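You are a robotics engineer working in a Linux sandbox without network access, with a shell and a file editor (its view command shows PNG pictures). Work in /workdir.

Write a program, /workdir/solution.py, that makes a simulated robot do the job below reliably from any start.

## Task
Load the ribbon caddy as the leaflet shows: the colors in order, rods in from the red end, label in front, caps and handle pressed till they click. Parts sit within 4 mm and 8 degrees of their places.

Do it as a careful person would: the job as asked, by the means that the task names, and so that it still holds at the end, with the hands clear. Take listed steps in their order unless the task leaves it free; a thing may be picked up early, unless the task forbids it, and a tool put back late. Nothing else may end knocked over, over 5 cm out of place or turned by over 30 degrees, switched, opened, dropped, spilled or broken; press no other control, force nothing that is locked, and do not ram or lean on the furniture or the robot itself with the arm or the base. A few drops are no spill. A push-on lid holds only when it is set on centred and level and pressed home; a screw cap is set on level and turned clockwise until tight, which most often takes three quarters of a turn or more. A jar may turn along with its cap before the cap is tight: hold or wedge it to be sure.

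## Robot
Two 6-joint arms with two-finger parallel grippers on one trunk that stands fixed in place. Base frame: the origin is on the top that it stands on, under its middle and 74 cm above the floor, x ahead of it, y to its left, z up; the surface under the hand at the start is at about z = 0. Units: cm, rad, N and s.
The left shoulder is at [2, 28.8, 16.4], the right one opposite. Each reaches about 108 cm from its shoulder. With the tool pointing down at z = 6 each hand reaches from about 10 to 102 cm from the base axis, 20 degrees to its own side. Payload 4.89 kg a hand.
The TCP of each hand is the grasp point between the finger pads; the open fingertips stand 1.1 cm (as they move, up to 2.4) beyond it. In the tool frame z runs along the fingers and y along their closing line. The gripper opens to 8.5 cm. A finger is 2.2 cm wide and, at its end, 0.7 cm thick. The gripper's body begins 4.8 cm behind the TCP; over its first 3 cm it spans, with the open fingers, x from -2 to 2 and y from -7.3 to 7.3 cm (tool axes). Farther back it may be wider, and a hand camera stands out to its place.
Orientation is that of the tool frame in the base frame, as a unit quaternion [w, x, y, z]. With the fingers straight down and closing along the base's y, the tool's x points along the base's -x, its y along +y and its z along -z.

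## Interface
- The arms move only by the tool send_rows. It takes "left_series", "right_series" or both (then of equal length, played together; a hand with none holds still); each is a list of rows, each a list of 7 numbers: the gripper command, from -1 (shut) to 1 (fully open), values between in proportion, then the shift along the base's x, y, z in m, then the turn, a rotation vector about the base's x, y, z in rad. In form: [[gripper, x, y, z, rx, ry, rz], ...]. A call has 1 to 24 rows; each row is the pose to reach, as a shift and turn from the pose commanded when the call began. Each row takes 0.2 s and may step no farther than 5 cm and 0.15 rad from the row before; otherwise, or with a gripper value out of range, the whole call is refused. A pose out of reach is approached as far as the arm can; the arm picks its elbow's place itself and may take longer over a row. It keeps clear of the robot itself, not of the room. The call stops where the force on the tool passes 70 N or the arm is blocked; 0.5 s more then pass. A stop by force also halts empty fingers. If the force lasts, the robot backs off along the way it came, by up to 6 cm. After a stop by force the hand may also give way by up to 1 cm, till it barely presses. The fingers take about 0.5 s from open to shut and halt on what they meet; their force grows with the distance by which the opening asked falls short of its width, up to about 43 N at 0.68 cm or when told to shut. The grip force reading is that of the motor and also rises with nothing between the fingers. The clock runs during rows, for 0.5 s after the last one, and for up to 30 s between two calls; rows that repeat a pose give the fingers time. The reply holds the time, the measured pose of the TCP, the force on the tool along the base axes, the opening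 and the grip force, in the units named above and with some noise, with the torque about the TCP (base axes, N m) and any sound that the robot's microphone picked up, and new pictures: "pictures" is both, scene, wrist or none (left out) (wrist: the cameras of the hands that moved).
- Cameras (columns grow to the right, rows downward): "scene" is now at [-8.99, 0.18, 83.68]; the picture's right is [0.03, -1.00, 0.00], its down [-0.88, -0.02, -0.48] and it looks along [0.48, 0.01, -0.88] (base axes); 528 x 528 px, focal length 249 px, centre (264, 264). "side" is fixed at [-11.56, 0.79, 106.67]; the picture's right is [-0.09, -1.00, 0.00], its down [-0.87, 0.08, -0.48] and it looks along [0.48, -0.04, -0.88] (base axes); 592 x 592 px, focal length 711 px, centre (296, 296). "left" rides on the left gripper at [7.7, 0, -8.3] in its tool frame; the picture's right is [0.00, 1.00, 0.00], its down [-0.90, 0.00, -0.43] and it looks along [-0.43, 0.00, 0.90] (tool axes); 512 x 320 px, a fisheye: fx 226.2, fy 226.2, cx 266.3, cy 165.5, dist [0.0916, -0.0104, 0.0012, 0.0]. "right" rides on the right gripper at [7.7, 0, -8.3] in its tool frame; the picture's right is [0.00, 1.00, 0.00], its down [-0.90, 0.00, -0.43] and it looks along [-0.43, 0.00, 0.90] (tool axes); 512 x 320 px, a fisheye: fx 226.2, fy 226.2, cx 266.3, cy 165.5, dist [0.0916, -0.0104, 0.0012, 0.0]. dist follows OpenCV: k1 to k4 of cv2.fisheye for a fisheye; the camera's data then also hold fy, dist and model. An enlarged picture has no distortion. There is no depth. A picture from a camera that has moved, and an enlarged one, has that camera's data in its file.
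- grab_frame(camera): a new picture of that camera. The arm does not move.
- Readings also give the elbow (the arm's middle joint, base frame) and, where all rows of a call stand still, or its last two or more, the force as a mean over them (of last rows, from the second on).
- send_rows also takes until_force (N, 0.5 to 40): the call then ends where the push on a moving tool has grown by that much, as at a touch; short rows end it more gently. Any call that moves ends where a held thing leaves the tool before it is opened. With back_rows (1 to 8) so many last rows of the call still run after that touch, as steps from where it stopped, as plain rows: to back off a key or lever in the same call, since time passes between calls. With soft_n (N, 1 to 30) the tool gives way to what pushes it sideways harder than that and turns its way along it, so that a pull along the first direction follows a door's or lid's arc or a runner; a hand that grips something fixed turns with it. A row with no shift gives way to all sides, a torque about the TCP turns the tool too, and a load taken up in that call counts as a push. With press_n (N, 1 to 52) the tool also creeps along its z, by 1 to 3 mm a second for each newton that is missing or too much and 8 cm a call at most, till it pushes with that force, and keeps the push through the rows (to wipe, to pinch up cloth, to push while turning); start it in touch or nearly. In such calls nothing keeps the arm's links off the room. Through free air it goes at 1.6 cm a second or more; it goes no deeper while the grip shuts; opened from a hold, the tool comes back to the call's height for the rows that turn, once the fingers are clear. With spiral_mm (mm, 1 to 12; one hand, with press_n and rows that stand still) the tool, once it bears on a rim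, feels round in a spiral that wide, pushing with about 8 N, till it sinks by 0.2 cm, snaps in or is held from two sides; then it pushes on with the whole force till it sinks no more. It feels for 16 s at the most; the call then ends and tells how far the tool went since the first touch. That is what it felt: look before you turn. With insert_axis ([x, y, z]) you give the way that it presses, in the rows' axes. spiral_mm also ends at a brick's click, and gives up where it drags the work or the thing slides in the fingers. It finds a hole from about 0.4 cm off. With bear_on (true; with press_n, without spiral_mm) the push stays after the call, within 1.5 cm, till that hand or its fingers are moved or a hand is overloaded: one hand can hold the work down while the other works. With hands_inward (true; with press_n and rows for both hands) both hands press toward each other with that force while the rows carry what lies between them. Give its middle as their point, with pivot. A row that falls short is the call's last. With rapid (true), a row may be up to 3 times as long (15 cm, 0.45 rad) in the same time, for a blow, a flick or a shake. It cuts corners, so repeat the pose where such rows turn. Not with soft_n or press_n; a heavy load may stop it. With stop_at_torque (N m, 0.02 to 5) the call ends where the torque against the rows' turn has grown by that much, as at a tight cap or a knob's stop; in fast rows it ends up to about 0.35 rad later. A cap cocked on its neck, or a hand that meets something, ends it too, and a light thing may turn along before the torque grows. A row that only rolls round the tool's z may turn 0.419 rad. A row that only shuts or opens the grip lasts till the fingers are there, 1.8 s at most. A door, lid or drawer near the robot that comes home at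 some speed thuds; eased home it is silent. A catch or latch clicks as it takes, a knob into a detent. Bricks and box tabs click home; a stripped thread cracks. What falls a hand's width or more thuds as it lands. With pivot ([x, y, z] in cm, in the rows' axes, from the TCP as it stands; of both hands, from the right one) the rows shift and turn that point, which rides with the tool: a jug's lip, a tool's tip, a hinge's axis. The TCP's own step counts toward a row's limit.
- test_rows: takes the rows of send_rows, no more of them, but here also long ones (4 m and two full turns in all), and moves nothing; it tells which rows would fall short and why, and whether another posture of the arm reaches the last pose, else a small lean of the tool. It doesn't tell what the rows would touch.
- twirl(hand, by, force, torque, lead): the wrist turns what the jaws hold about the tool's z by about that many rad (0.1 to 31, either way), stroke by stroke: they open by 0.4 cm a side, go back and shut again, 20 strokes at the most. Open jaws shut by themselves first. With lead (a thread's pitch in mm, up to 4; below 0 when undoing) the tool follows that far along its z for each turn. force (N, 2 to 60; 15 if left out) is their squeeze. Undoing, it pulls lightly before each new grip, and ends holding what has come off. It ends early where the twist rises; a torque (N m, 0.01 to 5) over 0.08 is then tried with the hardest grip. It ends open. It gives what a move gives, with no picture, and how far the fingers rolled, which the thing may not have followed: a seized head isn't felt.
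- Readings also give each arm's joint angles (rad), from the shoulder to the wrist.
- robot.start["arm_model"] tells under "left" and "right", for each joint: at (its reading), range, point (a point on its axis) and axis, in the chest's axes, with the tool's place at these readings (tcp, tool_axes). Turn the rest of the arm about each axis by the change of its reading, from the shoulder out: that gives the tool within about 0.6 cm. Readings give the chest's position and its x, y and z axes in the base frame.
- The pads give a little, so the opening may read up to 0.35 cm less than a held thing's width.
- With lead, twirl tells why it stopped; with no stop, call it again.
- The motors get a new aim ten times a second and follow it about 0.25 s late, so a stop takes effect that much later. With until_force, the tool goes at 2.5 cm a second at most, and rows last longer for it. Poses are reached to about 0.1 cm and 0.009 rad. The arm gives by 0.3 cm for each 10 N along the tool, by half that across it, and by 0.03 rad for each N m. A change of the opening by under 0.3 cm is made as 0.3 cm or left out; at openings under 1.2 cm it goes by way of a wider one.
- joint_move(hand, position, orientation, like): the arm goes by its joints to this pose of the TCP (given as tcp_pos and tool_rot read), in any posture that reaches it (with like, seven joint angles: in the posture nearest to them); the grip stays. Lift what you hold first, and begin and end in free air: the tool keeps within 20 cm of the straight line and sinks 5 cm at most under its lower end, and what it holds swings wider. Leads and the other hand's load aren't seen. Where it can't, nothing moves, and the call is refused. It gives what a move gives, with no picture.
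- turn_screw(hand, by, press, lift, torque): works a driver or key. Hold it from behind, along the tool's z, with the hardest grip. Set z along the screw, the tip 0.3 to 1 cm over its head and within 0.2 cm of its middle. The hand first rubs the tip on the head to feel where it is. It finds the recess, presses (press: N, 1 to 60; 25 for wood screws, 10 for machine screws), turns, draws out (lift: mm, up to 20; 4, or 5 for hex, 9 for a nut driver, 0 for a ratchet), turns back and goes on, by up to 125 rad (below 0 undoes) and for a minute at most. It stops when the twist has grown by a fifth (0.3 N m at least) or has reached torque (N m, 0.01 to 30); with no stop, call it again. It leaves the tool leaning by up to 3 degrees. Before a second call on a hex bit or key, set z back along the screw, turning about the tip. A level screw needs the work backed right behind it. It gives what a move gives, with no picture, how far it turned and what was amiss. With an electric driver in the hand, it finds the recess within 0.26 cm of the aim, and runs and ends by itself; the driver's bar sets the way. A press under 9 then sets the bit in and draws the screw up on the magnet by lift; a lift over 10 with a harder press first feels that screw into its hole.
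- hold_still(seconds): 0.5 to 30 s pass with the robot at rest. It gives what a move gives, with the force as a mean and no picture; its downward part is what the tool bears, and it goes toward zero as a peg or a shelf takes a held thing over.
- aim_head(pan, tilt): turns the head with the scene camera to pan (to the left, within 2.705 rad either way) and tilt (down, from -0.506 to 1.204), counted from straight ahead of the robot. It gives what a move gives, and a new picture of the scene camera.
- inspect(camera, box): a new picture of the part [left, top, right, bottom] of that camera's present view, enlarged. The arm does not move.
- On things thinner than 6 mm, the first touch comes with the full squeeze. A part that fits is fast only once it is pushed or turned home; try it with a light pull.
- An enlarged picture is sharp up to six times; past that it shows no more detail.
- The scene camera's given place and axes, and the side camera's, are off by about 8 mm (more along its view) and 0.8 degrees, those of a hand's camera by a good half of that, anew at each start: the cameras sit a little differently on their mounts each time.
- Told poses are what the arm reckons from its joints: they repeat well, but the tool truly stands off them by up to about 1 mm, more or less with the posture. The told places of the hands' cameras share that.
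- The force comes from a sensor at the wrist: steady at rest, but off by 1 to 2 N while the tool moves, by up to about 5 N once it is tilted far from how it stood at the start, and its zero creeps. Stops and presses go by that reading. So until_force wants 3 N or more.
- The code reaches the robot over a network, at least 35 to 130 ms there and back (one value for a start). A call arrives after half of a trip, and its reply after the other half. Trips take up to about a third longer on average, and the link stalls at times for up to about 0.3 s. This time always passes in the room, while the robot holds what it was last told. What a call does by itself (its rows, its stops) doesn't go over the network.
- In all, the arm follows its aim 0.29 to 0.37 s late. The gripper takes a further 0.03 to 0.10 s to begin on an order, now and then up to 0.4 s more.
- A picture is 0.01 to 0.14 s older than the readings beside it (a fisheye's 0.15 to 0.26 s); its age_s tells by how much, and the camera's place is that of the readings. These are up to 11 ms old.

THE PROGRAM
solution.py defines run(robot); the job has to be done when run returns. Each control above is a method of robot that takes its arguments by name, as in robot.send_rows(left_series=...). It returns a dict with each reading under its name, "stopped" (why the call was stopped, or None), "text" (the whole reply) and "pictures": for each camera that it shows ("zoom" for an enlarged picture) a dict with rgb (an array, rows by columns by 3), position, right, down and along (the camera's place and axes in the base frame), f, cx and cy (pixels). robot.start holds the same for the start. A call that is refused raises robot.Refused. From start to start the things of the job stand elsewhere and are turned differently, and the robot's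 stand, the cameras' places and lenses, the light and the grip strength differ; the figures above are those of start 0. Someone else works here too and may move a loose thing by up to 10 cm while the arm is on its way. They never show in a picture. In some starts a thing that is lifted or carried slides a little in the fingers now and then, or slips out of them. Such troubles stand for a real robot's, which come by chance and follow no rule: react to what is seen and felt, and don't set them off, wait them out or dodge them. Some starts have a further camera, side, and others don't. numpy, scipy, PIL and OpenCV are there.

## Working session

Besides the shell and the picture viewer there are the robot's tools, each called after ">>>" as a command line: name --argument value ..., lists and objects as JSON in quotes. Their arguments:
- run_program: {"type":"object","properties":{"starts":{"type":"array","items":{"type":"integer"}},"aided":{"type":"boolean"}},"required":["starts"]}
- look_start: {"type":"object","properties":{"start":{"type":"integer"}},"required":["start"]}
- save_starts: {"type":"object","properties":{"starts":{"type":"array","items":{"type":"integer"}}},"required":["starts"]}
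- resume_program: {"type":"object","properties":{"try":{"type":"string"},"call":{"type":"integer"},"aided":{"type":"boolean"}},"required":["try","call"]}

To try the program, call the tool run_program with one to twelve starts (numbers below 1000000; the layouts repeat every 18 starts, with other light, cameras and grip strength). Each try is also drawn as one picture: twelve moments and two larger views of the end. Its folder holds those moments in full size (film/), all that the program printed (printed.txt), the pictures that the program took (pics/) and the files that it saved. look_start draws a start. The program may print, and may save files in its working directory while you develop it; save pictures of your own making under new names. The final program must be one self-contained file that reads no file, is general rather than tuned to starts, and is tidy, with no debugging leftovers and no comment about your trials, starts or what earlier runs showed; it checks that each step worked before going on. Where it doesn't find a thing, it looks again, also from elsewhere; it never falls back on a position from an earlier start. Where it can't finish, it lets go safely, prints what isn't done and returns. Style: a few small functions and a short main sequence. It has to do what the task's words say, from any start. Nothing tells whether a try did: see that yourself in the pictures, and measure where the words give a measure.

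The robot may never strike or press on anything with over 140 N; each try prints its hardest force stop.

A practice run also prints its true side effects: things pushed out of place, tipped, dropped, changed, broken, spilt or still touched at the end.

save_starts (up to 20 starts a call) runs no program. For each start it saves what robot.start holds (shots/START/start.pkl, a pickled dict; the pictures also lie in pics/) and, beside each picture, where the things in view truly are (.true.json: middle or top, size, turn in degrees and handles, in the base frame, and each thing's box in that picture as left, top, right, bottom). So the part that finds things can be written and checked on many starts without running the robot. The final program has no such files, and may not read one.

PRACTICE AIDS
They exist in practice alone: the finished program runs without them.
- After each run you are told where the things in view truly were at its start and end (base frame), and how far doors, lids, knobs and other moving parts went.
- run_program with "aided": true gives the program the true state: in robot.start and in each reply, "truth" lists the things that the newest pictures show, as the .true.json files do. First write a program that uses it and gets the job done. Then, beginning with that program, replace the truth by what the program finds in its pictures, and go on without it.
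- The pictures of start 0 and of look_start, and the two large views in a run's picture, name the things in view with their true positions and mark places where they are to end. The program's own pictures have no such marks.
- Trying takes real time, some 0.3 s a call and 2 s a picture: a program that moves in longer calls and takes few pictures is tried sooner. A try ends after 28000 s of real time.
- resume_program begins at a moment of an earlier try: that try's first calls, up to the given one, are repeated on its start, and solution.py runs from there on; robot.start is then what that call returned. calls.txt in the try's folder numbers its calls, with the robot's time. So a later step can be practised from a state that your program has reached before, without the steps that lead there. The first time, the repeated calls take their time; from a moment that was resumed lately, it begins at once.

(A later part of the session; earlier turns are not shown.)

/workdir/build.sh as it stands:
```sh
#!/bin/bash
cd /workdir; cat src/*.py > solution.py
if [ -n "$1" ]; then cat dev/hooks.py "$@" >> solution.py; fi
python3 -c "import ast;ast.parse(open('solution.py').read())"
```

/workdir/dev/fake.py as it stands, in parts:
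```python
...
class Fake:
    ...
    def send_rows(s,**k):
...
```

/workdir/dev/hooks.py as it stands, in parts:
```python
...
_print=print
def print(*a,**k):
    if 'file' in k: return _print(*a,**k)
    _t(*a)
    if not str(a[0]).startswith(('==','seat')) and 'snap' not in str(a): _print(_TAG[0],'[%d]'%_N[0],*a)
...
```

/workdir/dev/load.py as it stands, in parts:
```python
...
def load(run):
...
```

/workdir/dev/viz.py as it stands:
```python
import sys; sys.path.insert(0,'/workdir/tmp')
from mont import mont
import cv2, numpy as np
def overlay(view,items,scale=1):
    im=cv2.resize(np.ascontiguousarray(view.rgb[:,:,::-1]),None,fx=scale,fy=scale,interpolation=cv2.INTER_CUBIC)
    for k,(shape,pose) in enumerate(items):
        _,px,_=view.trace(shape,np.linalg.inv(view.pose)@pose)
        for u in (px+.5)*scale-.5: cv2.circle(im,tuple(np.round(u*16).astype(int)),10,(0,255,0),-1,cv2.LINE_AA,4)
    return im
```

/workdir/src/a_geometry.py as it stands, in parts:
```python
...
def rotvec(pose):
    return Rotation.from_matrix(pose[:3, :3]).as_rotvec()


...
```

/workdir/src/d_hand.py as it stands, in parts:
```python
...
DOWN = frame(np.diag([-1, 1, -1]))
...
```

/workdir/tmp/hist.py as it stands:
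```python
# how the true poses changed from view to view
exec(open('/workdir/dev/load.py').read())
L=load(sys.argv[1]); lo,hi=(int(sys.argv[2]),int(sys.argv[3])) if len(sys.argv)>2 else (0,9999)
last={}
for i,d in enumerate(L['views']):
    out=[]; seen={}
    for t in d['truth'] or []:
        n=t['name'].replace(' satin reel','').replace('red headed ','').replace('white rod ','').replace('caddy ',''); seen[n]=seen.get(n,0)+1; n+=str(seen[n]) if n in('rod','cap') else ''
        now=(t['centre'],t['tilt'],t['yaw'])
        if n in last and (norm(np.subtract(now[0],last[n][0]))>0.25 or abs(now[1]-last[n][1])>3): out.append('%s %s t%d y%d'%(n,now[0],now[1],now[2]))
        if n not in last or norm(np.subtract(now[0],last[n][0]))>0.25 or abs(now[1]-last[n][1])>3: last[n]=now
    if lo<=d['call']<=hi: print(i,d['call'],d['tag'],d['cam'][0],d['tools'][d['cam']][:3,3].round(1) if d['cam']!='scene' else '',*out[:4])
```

```bash
cd /workdir && python3 tmp/hist.py 038_start49 560 680; echo; python3 tmp/hist.py 038_start54 560 860 | awk 'NF>7 || /exam|check/'; echo;  python3 tmp/hist.py 038_start50 426 670 | awk 'NF>7 || /exam|check/'
```

```text
106 560 check_seat l [30.6  7.3  8.8] cap2 [30.6, 3.1, 4.5] t90 y-180
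107 566 regard r [35.8 -7.7 23. ]
108 569 regard r [48.2 -8.2 24.8]
109 572 examine r [ 46.9 -14.6  10.3]
110 595 regard l [43.9 16.2 24.9] handle [43.4, 16.2, 1.5] t0 y-90
111 598 examine l [43.5 16.2 10.4]
112 610 check_load l [34.5 -7.8 16.7] handle [34.5, -7.7, 14.0] t3 y-90
113 635 check_seat l [34.4 -7.5 17.4] handle [34.5, -7.5, 11.4] t4 y-90
114 665 regard r [35.8 -7.8 23. ]
115 672 regard r [35.9 -7.8 23.1]
116 675 regard r [35.  -7.9 24.7]
117 678 regard r [45.1 -7.9 24.9]

105 564 check_seat l [26.7 12.4  8.6] cap2 [25.8, 8.1, 4.5] t90 y0
106 570 regard r [30.9 -2.7 23. ]
108 576 examine r [41.3 -2.7 10.5]
109 594 regard r [30.8 -2.6 22.9] handle [38.4, -2.7, 1.5] t180 y-85
113 610 regard r [ 39.  -20.7  24.8]
115 616 regard r [ 19.  -20.7  24.8]
117 622 regard r [ 39.  -37.8  24.8]
118 625 regard r [ 54.  -34.6  24.9]
120 631 regard r [ 26.8 -37.8  23.3]
121 635 regard r [  4.  -20.8  25. ]
124 645 regard r [ 39.  -52.8  24.9]
127 654 regard r [ 29.8 -52.7  23.3]
130 667 regard r [30.9 -2.7 23. ]
134 683 regard r [ 39.  -20.6  24.8]
136 689 regard r [ 19.  -20.7  24.8]
138 695 regard r [ 39.  -37.7  24.9]
139 698 regard r [ 54.  -34.6  24.8]
141 704 regard r [ 26.8 -37.7  23.3]
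142 708 regard r [  3.9 -20.7  24.9]
145 718 regard r [ 39.  -52.7  24.8]
148 727 regard r [ 29.8 -52.7  23.3]
151 740 regard r [30.9 -2.7 23. ]
152 747 regard r [30.9 -2.7 23. ]
155 756 examine r [40.  -2.6 10.5]
156 771 regard r [ 38.9 -26.6  24.8] handle [38.6, -26.7, 1.5] t180 y-85
157 774 examine r [ 38.6 -26.7  10.3]
158 786 check_load r [29.4 -2.7 16.8] handle [29.5, -2.7, 14.9] t180 y-90
159 811 check_seat r [29.5 -2.7 16.9] handle [29.6, -2.5, 11.4] t175 y-90
160 839 regard r [30.8 -2.6 23. ] blue [33.5, 0.7, 4.6] t90 y0 green [33.5, -2.5, 4.6] t90 y-180 yellow [33.5, -5.8, 4.6] t90 y0 black [33.5, -9.1, 4.6] t90 y0
161 842 examine r [ 17.9 -20.3  13.1]
162 853 check_load r [21.8 -2.7 10.1] label [21.8, -2.7, 6.8] t0 y-90
163 858 check_seat r [21.4 -3.3 11. ] blue [33.2, 0.6, 4.6] t90 y1 orange [25.8, -6.1, 4.6] t90 y1 brown [25.9, -9.4, 4.6] t90 y-179 label [21.7, -2.9, 2.9] t0 y-89

85 426 check_seat r [ 30.9 -11.5  10.7] rod2 [30.8, 2.0, 4.5] t90 y-180
87 432 examine l [26.4 22.9  7.2]
88 453 regard r [35.9  2.5 23. ] cap1 [35.5, 15.4, 1.6] t180 y113
90 461 regard l [38.5 16.  25. ]
92 467 regard l [24.1 20.4 25. ]
97 482 regard l [59.1 34.4 25. ]
99 488 regard r [ 44.  -15.6  24.9]
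100 491 regard r [ 24.1 -15.6  24.8]
103 500 regard r [  9.1 -15.6  24.9]
104 503 regard r [ 44.  -32.6  25. ]
105 506 regard r [ 59.1 -29.6  24.9]
106 509 regard r [ 24.1 -32.6  24.9]
107 512 regard r [ 44.  -47.6  24.9]
108 515 regard r [ 34.8 -47.6  23.4]
111 530 regard r [ 32.8 -57.7  24.8]
112 533 regard r [ 34.8 -47.6  23.4]
113 536 regard r [ 44.1 -47.6  24.9]
114 539 regard r [ 24.  -32.6  24.9]
115 542 regard r [ 44.1 -32.5  25. ]
116 545 regard r [ 59.  -29.6  24.9]
117 548 regard r [ 24.  -15.7  24.9]
118 551 regard r [ 44.1 -15.6  24.9]
119 554 regard r [  9.  -15.6  24.9]
122 564 examine l [38.2 21.5  8. ]
126 576 examine l [38.1 21.5  8. ]
129 585 regard l [24.1 20.4 25. ]
130 588 examine l [38.1 21.5  8.1]
131 595 regard r [36.   2.5 23. ]
139 621 regard l [24.1 37.4 25. ]
142 630 regard r [ 44.  -15.7  24.9]
143 633 regard r [ 24.1 -15.6  25. ]
146 642 regard r [  9.  -15.6  24.9]
147 645 regard r [ 44.  -32.6  24.9]
148 648 regard r [ 24.  -32.6  24.9]
149 651 regard r [ 59.  -29.6  24.9]
150 654 regard r [ 44.  -47.6  24.9]
151 657 regard r [ 34.8 -47.6  23.4]
152 664 regard r [35.9  2.4 23. ]
```

```bash
cd /workdir && python3 - <<'E'
exec(open('/workdir/dev/load.py').read())
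ims=[]
for run,idx in (('038_start49',(112,113,114)),('038_start54',(158,159,160))):
    L=load(run)
    for i in idx:
        d=L['views'][i]; ims.append(cv2.resize(np.ascontiguousarray(d['rgb'][...,::-1]),(560,560),interpolation=cv2.INTER_AREA))
        print(run,i,(inv(d['caddy'])@d['tools'][d['cam']])[:3,3],np.degrees(rotvec(inv(d['caddy'])@d['tools'][d['cam']]@DOWN)),d['caddy'][:3,3])
cv2.imwrite('tmp/a.png',np.vstack([np.hstack(ims[:3]),np.hstack(ims[3:])]))
E
grep -h -A3 "load.*moved" runs/038_start*/trace.txt | grep -B1 -A1 "feel_in.*" | grep -B1 -A1 -E "^\[(5[3-9]|6|7)[0-9]+\] push" | cut -c1-110 | grep -v "^--" | tail -40
```

```text
038_start49 112 [-0.026 -0.015 16.733] [ -0.155   0.03  -90.212] [34.527 -7.735 -0.043]
038_start49 113 [-0.116  0.195 17.453] [ -0.282  -0.352 -90.212] [34.527 -7.735 -0.043]
038_start49 114 [ 1.326 -0.04  22.853] [ 0.143 -0.093  0.025] [34.432 -7.753  0.157]
038_start54 158 [-0.035 -0.002 16.735] [ 0.086 -0.162 89.956] [29.46  -2.706  0.085]
038_start54 159 [ 0.015  0.048 16.785] [ 1.741 -1.564 90.108] [29.46  -2.706  0.085]
038_start54 160 [ 1.37   0.057 22.916] [-0.233  0.181 -0.158] [29.46  -2.706  0.085]
[569]   [569] sound [('heard', 'snap')]
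[615] load right moved [ 0.03  0.04 -0.14] [-0.14  0.98 -0.04] at [0.03 0.04 1.85]
[617] push right feel_in left 0.05 F [ 2.  -1.6 -0.9]
[629]   [629] sound [('heard', 'snap')]
[535] load right moved [ 0.05 -0.02 -0.04] [-0.1   0.99  0.09] at [ 0.07 -0.02  1.86]
[537] push right feel_in left -0.01 F [-0.4  0.2  0.2]
[549]   [549] sound [('heard', 'snap')]
[573] load right moved [ 0.02 -0.04 -0.03] [0.   0.48 0.11] at [ 0.05 -0.04  1.96]
[575] push right feel_in left -0.01 F [ 0.4  0.3 -0.2]
[588]   [588] sound [('heard', 'snap')]
[566] load right moved [ 0.01 -0.01  0.12] [0.04 2.18 0.08] at [ 0.03 -0.01  2.11]
[568] push right feel_in left 0.08 F [-0.7  0.9  0.5]
[583]   [583] sound [('heard', 'snap')]
[544] load cap moved [0.12 0.01 0.04]
[546] push left feel_in left 0.04 F [ 2.4 -0.7 -0.6]
[551]   [551] sound [('heard', 'snap')]
[597] load right moved [ 0.04 -0.01  0.16] [-0.01  2.21  0.09] at [ 0.08 -0.01  2.21]
[599] push right feel_in left -0.00 F [ 0.1 -1.3  0.8]
[613]   [613] sound [('heard', 'snap')]
[548] load cap moved [ 0.08  0.04 -0.01]
[550] push left feel_in left -0.03 F [ 0.3 -0.8  0.6]
[556]   [556] sound [('heard', 'snap')]
[610] load left moved [-0.2   0.06  0.96] [ 0.04  0.29 -0.01] at [-0.14  0.06  2.99]
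[612] push left feel_in left 0.15 F [ 3.8 -1.1  4.2]
[635] seat 0.80 0.40
[528] push left feel_in left 0.59 F [-1.7 -1.4 -1.4]
[530] push left feel_in left 0.01 F [-1.6 -0.4 -2.1]
[535]   [535] sound [('heard', 'snap')]
[581] load right moved [ 0.03 -0.01 -0.01] [ 0.01  1.05 -0.04] at [ 0.06 -0.01  1.95]
[583] push right feel_in left 0.02 F [0.7 1.1 0.9]
[596]   [596] sound [('heard', 'snap')]
[552] load right moved [-0.    0.01  0.13] [-0.04  1.94 -0.2 ] at [0.05 0.01 2.2 ]
[554] push right feel_in left -0.04 F [ 0.4 -0.5  0. ]
[569]   [569] sound [('heard', 'snap')]
[553] load cap moved [ 0.06 -0.01  0.06]
[555] push left feel_in left -0.00 F [ 0.2 -1.4  1.1]
[560]   [560] sound [('heard', 'snap')]
[786] load right moved [ 0.07 -0.    0.16] [-0.08  2.13  0.16] at [ 0.08 -0.    2.2 ]
[788] push right feel_in left 0.14 F [ 0.3 -2.4  3.9]
[811] seat 0.61 0.17
```

View /workdir/tmp/a.png

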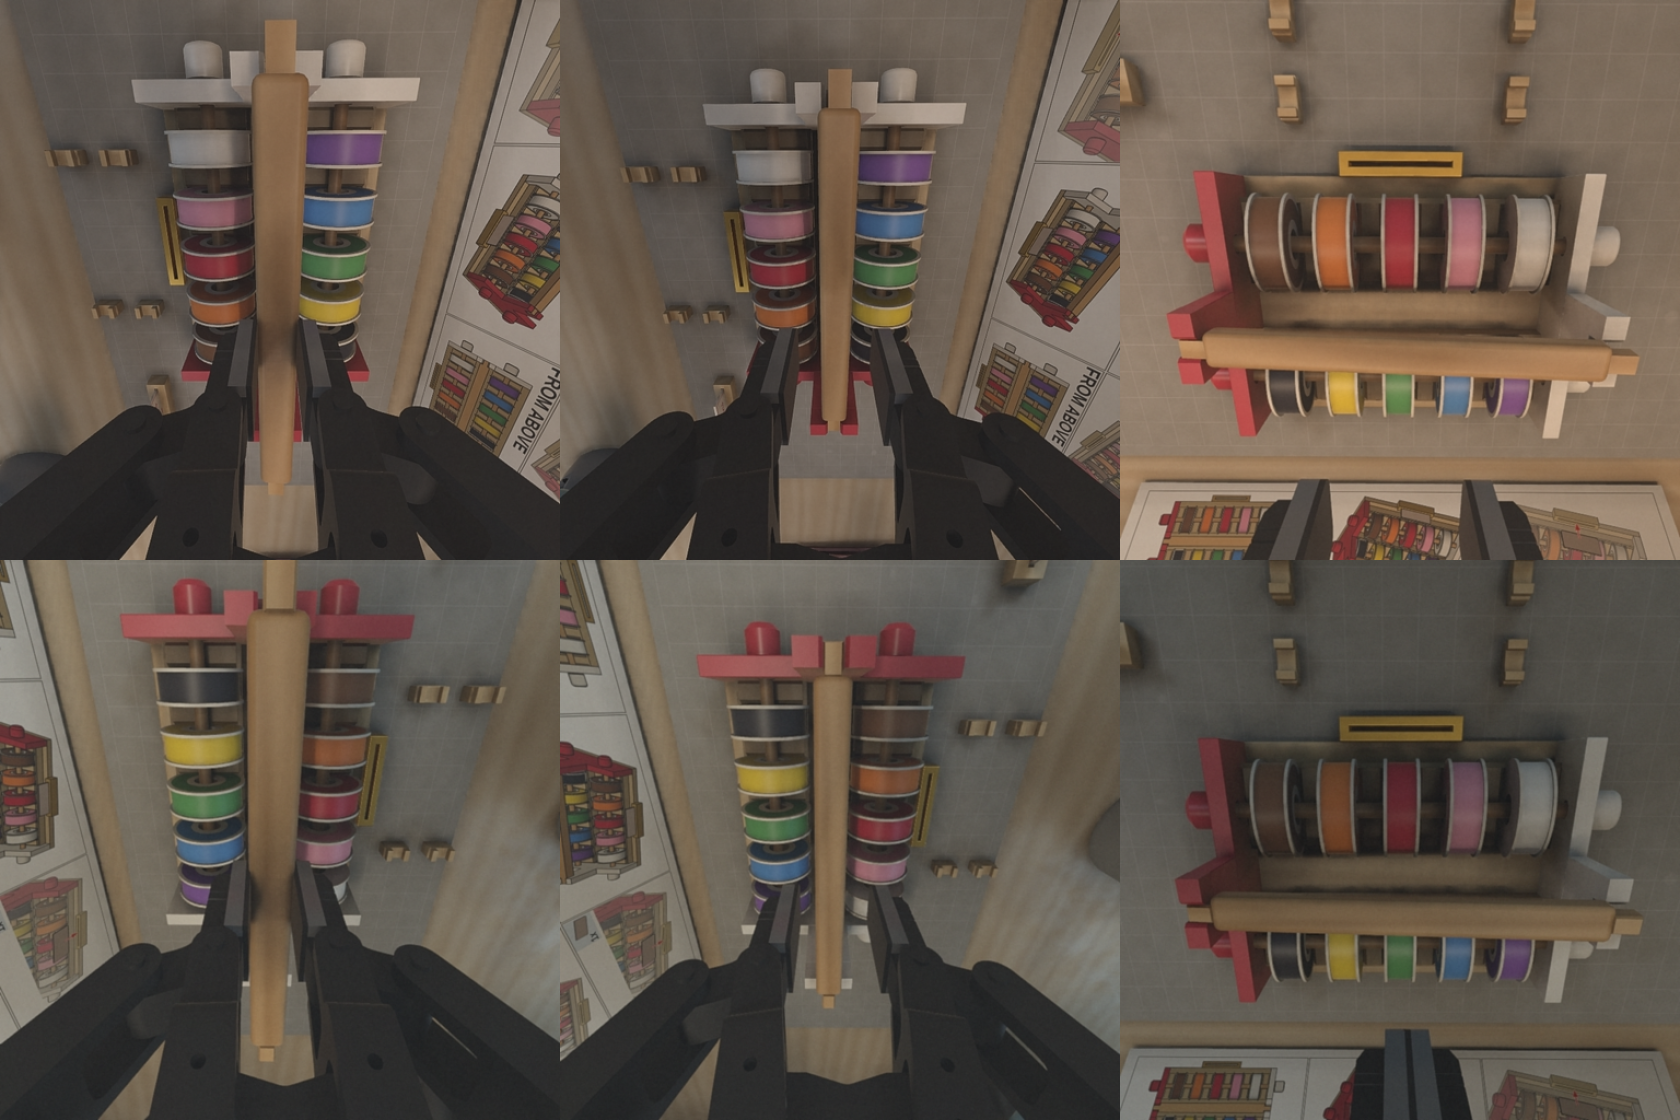

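```bash
cd /workdir && t(){ awk -v a=$2 -v b=$3 -F'[][]' '$2>=a && $2<=b' runs/038_start$1/trace.txt | grep -v "caddy 0" | cut -c1-125; python3 tmp/hist.py 038_start$1 $2 $3 | awk 'NF>7 || /exam|check/' | cut -c1-130; echo; }; t 54 95 125; t 53 72 125; t 38 128 150; t 48 155 200
```

```text
[97] push left feel_in left 0.59 F [-0.9 -0.9  1.2]
[100] seat 0.75 0.24
[100] == yellow reel call 100 t 171
[106] push left take left -0.05 F [ 0.  -0.2  0.6]
[108]   [108] stopped stopped in row 1 (left hand): the force on the tool passed its limit at 70 N (the readings are from aft
[108] shut left 3.81 0.0
[110] Trying again: the left hand missed the yellow reel.
26 100 check_seat l [33.4 -9.3 14.2] black [33.3, -9.3, 4.6] t90 y0
27 103 examine l [35.8 13.5  9.8]
28 117 regard r [30.8 -2.7 22.9] yellow [37.6, 19.5, 1.7] t0 y-91
30 125 examine l [36.6 17.9  9.2]

[72] missing []
[72] == black reel call 72 t 132
[78] push right take left 0.01 F [ 0.1  0.3 -0.5]
[80] shut right 0.0 28.8
[82] Trying again: the right hand missed the black reel.
[100] push right take left -0.00 F [ 0.5 -0.4  0.2]
[102] shut right 4.96 36.3
[106] load right moved [-0.06  0.06  0.  ] [0.5  0.28 0.07] at [-0.04  0.06  1.45]
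[109] push left pass_on left -0.07 F [ 0.6 -1.5  0.1]
[110] shut left 1.8 35.5
[112] Trying again: the left hand finds no free way.
[113] shut left 1.8 35.7
[119] load left moved [ 0.02 -0.    0.1 ] [-0.27  0.    0.06] at [ 0.12 -0.    3.47]
[122] push left feel_in left 0.53 F [ 0.3 -0.9  1.4]
[125] seat 0.71 0.12
[125] == yellow reel call 125 t 219
22 75 examine r [ 38.9 -15.2   9.7]
23 89 regard r [35.9  2.4 22.9] black [42.2, -20.7, 1.7] t0 y-97
24 94 regard r [ 40.2 -11.7  24.7]
25 97 examine r [ 41.7 -20.4   9.6]
26 106 check_load r [ 36.5 -20.5  13.1] black [36.5, -19.5, 11.9] t45 y-100
27 118 caddy_moved l [38.4 -4.3 14. ] black [38.3, -4.3, 10.5] t90 y179
28 119 check_load l [38.4 -4.3 14. ]
29 125 check_seat l [38.3 -4.3 14.2] black [38.3, -4.3, 4.6] t90 y-178

[128] seat 0.78 0.23
[128] == green reel call 128 t 211
[135] push right take left 0.04 F [-0.2  1.3  0.3]
[137] shut right 0.0 25.0
[139] Trying again: the right hand missed the green reel.
31 128 check_seat r [38.3 -1.1 14. ] yellow [38.3, -1.0, 4.6] t90 y-179
32 131 examine r [ 16.6 -25.1   9. ]
33 146 regard r [35.8  2.4 23. ] green [10.3, -29.1, 0.9] t0 y-161

[155] push left feel_in left 0.66 F [-0.5 -0.5  0.6]
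[158] seat 0.77 0.24
[158] == blue reel call 158 t 272
[164] push left take left 1.06 F [-0.4 -0.3  1.5]
[165] Trying again: the left hand met something on its way to the blue reel.
[184] push left take left 0.04 F [ 0.  -0.8  0.9]
[186] shut left 5.0 44.3
[190] load left moved [ 0.06  0.01 -0.12] [-0.76  3.65 -0.21] at [0.09 0.01 1.45]
[193] push right pass_on left -0.00 F [ 0.1 -1.   1.6]
[194] shut right 1.8 44.0
[196] Trying again: the right hand finds no free way.
[197] shut right 1.8 44.0
36 158 check_seat l [38.4  2.3 14.5] green [38.3, 2.3, 4.6] t90 y0
37 161 examine l [32.3 19.2  9.5]
38 172 regard r [36.   2.4 23. ] blue [39.6, 19.6, 1.7] t0 y-91
40 181 examine l [37.1 18.8  9.1]
41 190 check_load l [36.7 25.5 13.2] blue [36.7, 24.5, 12.2] t42 y-112
```

```bash
cd /workdir && t(){ awk -v a=$2 -v b=$3 -F'[][]' '$2>=a && $2<=b' runs/038_start$1/trace.txt | grep -v "caddy 0" | cut -c1-125; python3 tmp/hist.py 038_start$1 $2 $3 | awk 'NF>7 || /exam|check/' | cut -c1-130; echo; }; t 42 208 235; t 49 490 530; t 54 512 540;  t 54 330 352; t 48 288 310; t 40 368 385
```

```text
[210] push left feel_in left 0.71 F [-0.5 -1.2  2.3]
[213] seat 0.78 0.22
[213] == brown reel call 213 t 342
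[213] Trying again: there is no free way to grip the brown reel.
46 213 check_seat l [38.5 18.9 14.3] purple [38.3, 18.9, 4.6] t90 y-180
47 220 regard r [36.  12.3 23. ]

[491] seat 0.63 0.08
[492] == cap1 call 492 t 803
[510] Trying again: the cap is not clear from close by.
91 491 check_seat l [38.2  7.2  8.8] cap1 [38.2, 3.1, 4.5] t90 y-180
93 498 examine l [29.6 11.8  8. ]
95 504 examine l [29.5 11.8  7.2]
97 510 examine l [29.5 11.8  7.2]
101 528 examine l [29.5 11.8  7.2]

[520] push left take left 0.86 F [-0.6 -0.1  3.6]
[521] Trying again: the left hand met something on its way to the cap.
98 517 examine l [23.4 17.   7.3]
99 528 regard r [30.9 -2.7 23. ]
102 539 examine l [23.6 17.   8. ]

[331] load right moved [-0.09 -0.   -0.  ] [-0.15 -0.02  0.26] at [-0.1  -0.    1.42]
[334] push left pass_on left -0.04 F [ 0.9 -0.9  1.6]
[335] shut left 1.81 34.3
[339]   [339] sound [('heard', 'thud')]
[339]   [339] stopped stopped in row 4 (left hand): the held thing left the tool; the commanded pose is now the measured one
[339] Trying again: the left hand was stopped: stopped in row 4 (left hand): the held thing left the tool; the commanded pose
[340] shut left 0.0 28.9
66 331 check_load r [ 31.5 -25.7  13.1] pink [31.5, -24.6, 12.0] t45 y-134
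67 348 regard r [30.8 -2.6 22.9] pink [31.5, -26.6, 1.7] t0 y-125

[289] load right moved [-0.01 -0.02  0.47] [-0.14 -0.02  0.15] at [-0.05 -0.02  2.11]
[292] push left pass_on left -0.08 F [ 2.2 -1.5 -0.3]
[293] shut left 1.8 43.3
[297]   [297] sound [('heard', 'thud')]
[297]   [297] stopped stopped in row 6 (left hand): the held thing left the tool; the commanded pose is now the measured one
[297] Trying again: the left hand was stopped: stopped in row 6 (left hand): the held thing left the tool; the commanded pose
[298] shut left 0.0 31.2
57 289 check_load r [ 36.6 -20.9  13.2] orange [36.6, -19.4, 11.7] t45 y-164
58 306 regard r [36.   2.4 23. ] orange [36.6, -22.3, 1.7] t0 y-157

[370] push left pass_on left -0.03 F [1.3 2.3 2.9]
[371] shut left 1.81 38.6
[375]   [375] sound [('heard', 'thud')]
[375]   [375] stopped stopped in row 5 (left hand): the held thing left the tool; the commanded pose is now the measured one
[375] Trying again: the left hand was stopped: stopped in row 5 (left hand): the held thing left the tool; the commanded pose
[376] shut left 0.0 30.8
64 384 regard r [30.7  2.3 23.3] pink [31.6, -22.6, 1.7] t0 y107
```

```bash
cd /workdir && cat > dev/lab1.py <<'E'
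def run(robot):
    S=robot.start; h='left' if S['left_opening']<1.7 else 'right'
    def show(r): _print(r['time_s'],r[h+'_tcp_pos'],r[h+'_wrist_force'],r[h+'_moment'],r.get('heard'),(r.get('stopped') or '')[:90])
    show(S)
    for i in range(2): show(robot.hold_still(seconds=.5))
    for i in range(2):
        r=robot.send_rows(**{h+'_series':[[-1,0,0,0,0,0,0]]*3},press_n=25,spiral_mm=3,insert_axis=[0,0,-1]); show(r); _print(r['text'][:400])
        if r.get('heard'): break
    r=robot.inspect(camera=h,box=[106,0,426,320]); _print([t for t in (r['truth']['things'] if isinstance(r['truth'],dict) else r['truth']) if 'handle' in t['name']])
E
./build.sh dev/lab1.py
```

```text
(no output)
```

>>> resume_program --try "038_start49" --call 612 --aided true

```text
start 49: the program ran to its end; ended at 997 s after 4 calls; force stops 0; side effects: rc handle is still touched; picture: runs/039_start49/film.png
truly, at the start (base frame, cm): purple satin reel middle [33.0, -24.7, 1.7], turned -90.0 degrees; blue satin reel middle [35.3, 8.5, 1.7], turned -171.0 degrees; green satin reel middle [17.4, -35.0, 1.5], turned -78.0 degrees; yellow satin reel middle [45.1, 10.7, 1.7], turned -95.0 degrees; black satin reel middle [42.0, -24.2, 1.7], turned -90.0 degrees; white satin reel middle [32.5, 16.3, 1.7], turned -21.0 degrees; pink satin reel middle [42.4, -40.5, 1.5], turned -63.0 degrees; red satin reel middle [44.1, 21.2, 1.7], turned -52.0 degrees; orange satin reel middle [40.6, -32.3, 1.7], turned 67.0 degrees; brown satin reel middle [17.0, 25.6, 1.3], turned 22.0 degrees; red headed rod middle [23.6, -7.9, 2.4], turned -180.0 degrees; red headed rod middle [20.0, -7.9, 2.4], turned -180.0 degrees; caddy label middle [23.0, -25.2, 2.8], turned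 -90.0 degrees; white rod cap middle [23.0, 7.3, 1.6], turned -90.0 degrees; white rod cap middle [23.0, 11.8, 1.6], turned -90.0 degrees; caddy handle middle [47.7, -8.2, 0.8], turned -93.0 degrees
truly, at the end (base frame, cm): purple satin reel middle [38.2, -1.1, 4.6], turned 0.0 degrees; blue satin reel middle [38.2, -4.4, 4.6], turned -180.0 degrees; green satin reel middle [38.2, -7.8, 4.6], turned -180.0 degrees; yellow satin reel middle [38.2, -11.0, 4.6], turned -180.0 degrees; black satin reel middle [38.2, -14.3, 4.6], turned 0.0 degrees; white satin reel middle [30.6, -1.1, 4.6], turned 0.0 degrees; pink satin reel middle [30.6, -4.4, 4.6], turned 0.0 degrees; red satin reel middle [30.6, -7.7, 4.6], turned 0.0 degrees; orange satin reel middle [30.6, -11.1, 4.6], turned 0.0 degrees; brown satin reel middle [30.6, -14.4, 4.6], turned -180.0 degrees; red headed rod middle [38.2, -7.9, 4.5], turned -180.0 degrees; red headed rod middle [30.6, -7.9, 4.5], turned -180.0 degrees; caddy label middle [23.0, -25.2, 2.8], turned -90.0 degrees; white rod cap middle [38.2, 3.1, 4.5], turned -180.0 degrees; white rod cap middle [30.6, 3.1, 4.5], turned -180.0 degrees; caddy handle middle [34.4, -7.7, 10.7], turned -90.0 degrees
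989.5 [34.46, -7.55, 14.15] [3.8, -1.1, 4.2] [0.25, 0.14, 0.0] None 
990.6 [34.46, -7.55, 14.15] [3.8, -1.1, 4.4] [0.26, 0.16, -0.01] None 
991.7 [34.46, -7.55, 14.15] [3.5, -1.1, 4.5] [0.28, 0.14, -0.01] None 
996.5 [34.49, -7.61, 13.31] [1.9, -0.7, 2.1] [0.03, 0.19, 0.02] snap stopped in row 3 (left hand): it sank and bears again, or is held from two sides; the comm
time_s: 996.5
left_tcp_pos: [34.49, -7.61, 13.31]
left_tool_rot: [0.022, 0.707, 0.706, -0.031]
left_wrist_force: [1.9, -0.7, 2.1]
left_mean force: [0.87, 0.46, 9.89]
left_moment: [0.03, 0.19, 0.02]
left_opening: 1.61
left_finger_force: 27.6
left_joint angles: [0.787, 0.257, 0.0, 1.866, 2.166, 1.51, -0.785]
left_elbow: [13.12, 33.92, 57.5]
right_tcp_pos: [42.51, -42.77, 24.19]
right_tool_rot: [0.00
[{'name': 'caddy handle', 'centre': [34.4, -7.7, 10.7], 'size': [19.7, 1.6, 1.4], 'yaw': -90.0, 'tilt': 0, 'foot_top_z': [10.0, 11.4]}]
```

>>> resume_program --try "038_start54" --call 788 --aided true

```text
start 54: the program ran to its end; ended at 1341 s after 5 calls; force stops 1, the hardest at 70 N; side effects: rc handle is still touched; picture: runs/040_start54/film.png
truly, at the start (base frame, cm): purple satin reel middle [28.0, -19.7, 1.7], turned -90.0 degrees; blue satin reel middle [29.0, 15.3, 1.7], turned 73.0 degrees; green satin reel middle [30.9, -34.4, 1.7], turned 121.0 degrees; yellow satin reel middle [37.0, 13.8, 1.7], turned -90.0 degrees; black satin reel middle [39.3, -22.6, 1.7], turned 45.0 degrees; white satin reel middle [14.7, 28.5, 1.7], turned 116.0 degrees; pink satin reel middle [40.7, -31.3, 1.7], turned -138.0 degrees; red satin reel middle [36.6, 30.7, 1.4], turned -134.0 degrees; orange satin reel middle [25.4, -26.2, 1.7], turned -87.0 degrees; brown satin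 reel middle [43.3, 22.6, 1.4], turned -172.0 degrees; red headed rod middle [18.6, -2.9, 2.4], turned -180.0 degrees; red headed rod middle [15.0, -2.9, 2.4], turned -180.0 degrees; caddy label middle [18.0, -20.2, 2.8], turned -90.0 degrees; white rod cap middle [18.0, 12.3, 1.6], turned -90.0 degrees; white rod cap middle [17.0, 17.0, 1.6], turned 149.0 degrees; caddy handle middle [39.7, -2.7, 1.5], turned -90.0 degrees
truly, at the end (base frame, cm): purple satin reel middle [33.4, 3.7, 4.6], turned 0.0 degrees; blue satin reel middle [33.4, 0.4, 4.6], turned 0.0 degrees; green satin reel middle [33.4, -2.9, 4.6], turned 180.0 degrees; yellow satin reel middle [33.4, -6.1, 4.6], turned 0.0 degrees; black satin reel middle [33.4, -9.4, 4.6], turned 0.0 degrees; white satin reel middle [25.8, 3.8, 4.6], turned 0.0 degrees; pink satin reel middle [25.8, 0.4, 4.6], turned 180.0 degrees; red satin reel middle [25.8, -2.9, 4.6], turned 180.0 degrees; orange satin reel middle [25.8, -6.1, 4.6], turned 0.0 degrees; brown satin reel middle [25.8, -9.4, 4.6], turned 180.0 degrees; red headed rod middle [33.5, -3.1, 4.5], turned 180.0 degrees; red headed rod middle [25.8, -3.1, 4.5], turned 180.0 degrees; caddy label middle [18.0, -20.2, 2.8], turned -90.0 degrees; white rod cap middle [33.5, 8.0, 4.5], turned 180.0 degrees; white rod cap middle [25.9, 8.0, 4.5], turned 0.0 degrees; caddy handle middle [29.6, -2.9, 10.5], turned -90.0 degrees
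1327.6 [29.54, -2.68, 13.47] [0.3, -2.4, 3.9] [0.4, 0.14, 0.03] None 
1328.6 [29.54, -2.67, 13.46] [0.2, -2.2, 3.8] [0.39, 0.13, 0.03] None 
1329.7 [29.54, -2.67, 13.46] [0.4, -2.1, 3.9] [0.38, 0.15, 0.03] None 
1334.2 [29.55, -2.55, 12.3] [1.5, -0.9, 1.5] [0.05, 0.14, 0.04] None stopped in row 3 (right hand): it sank and bears again, or is held from two sides; the com
time_s: 1334.2
left_tcp_pos: [37.45, 32.32, 24.07]
left_tool_rot: [-0.002, -0.001, 1.0, 0.002]
left_wrist_force: [0.5, 0.2, 1.5]
left_mean force: [0.45, 0.15, 1.24]
left_moment: [0.01, 0.07, -0.02]
left_opening: 2.96
left_finger_force: 0.0
left_joint angles: [-0.119, -0.452, 0.0, 2.185, 1.731, 1.574, -0.115]
left_elbow: [-12.31, 39.1, 54.6]
right_tcp_pos: [29.55, -2.55, 12.3]
right_tool_rot: [0.02
1341.0 [29.62, -2.85, 12.25] [0.7, -0.7, 0.5] [0.23, 0.15, 0.0] None stopped in row 3 (right hand): it sank and bears again, or is held from two sides; the com
time_s: 1341.0
left_tcp_pos: [37.44, 32.32, 24.07]
left_tool_rot: [-0.002, -0.001, 1.0, 0.002]
left_wrist_force: [0.4, 0.7, 1.2]
left_mean force: [0.46, 0.26, 1.21]
left_moment: [-0.07, 0.05, -0.03]
left_opening: 2.96
left_finger_force: 0.2
left_joint angles: [-0.119, -0.452, 0.0, 2.185, 1.731, 1.574, -0.115]
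left_elbow: [-12.31, 39.1, 54.6]
right_tcp_pos: [29.62, -2.85, 12.25]
right_tool_rot: [-0
[{'name': 'caddy handle', 'centre': [29.6, -2.9, 10.5], 'size': [19.7, 1.6, 1.4], 'yaw': -90.0, 'tilt': 180, 'foot_top_z': [9.8, 11.2]}]
```

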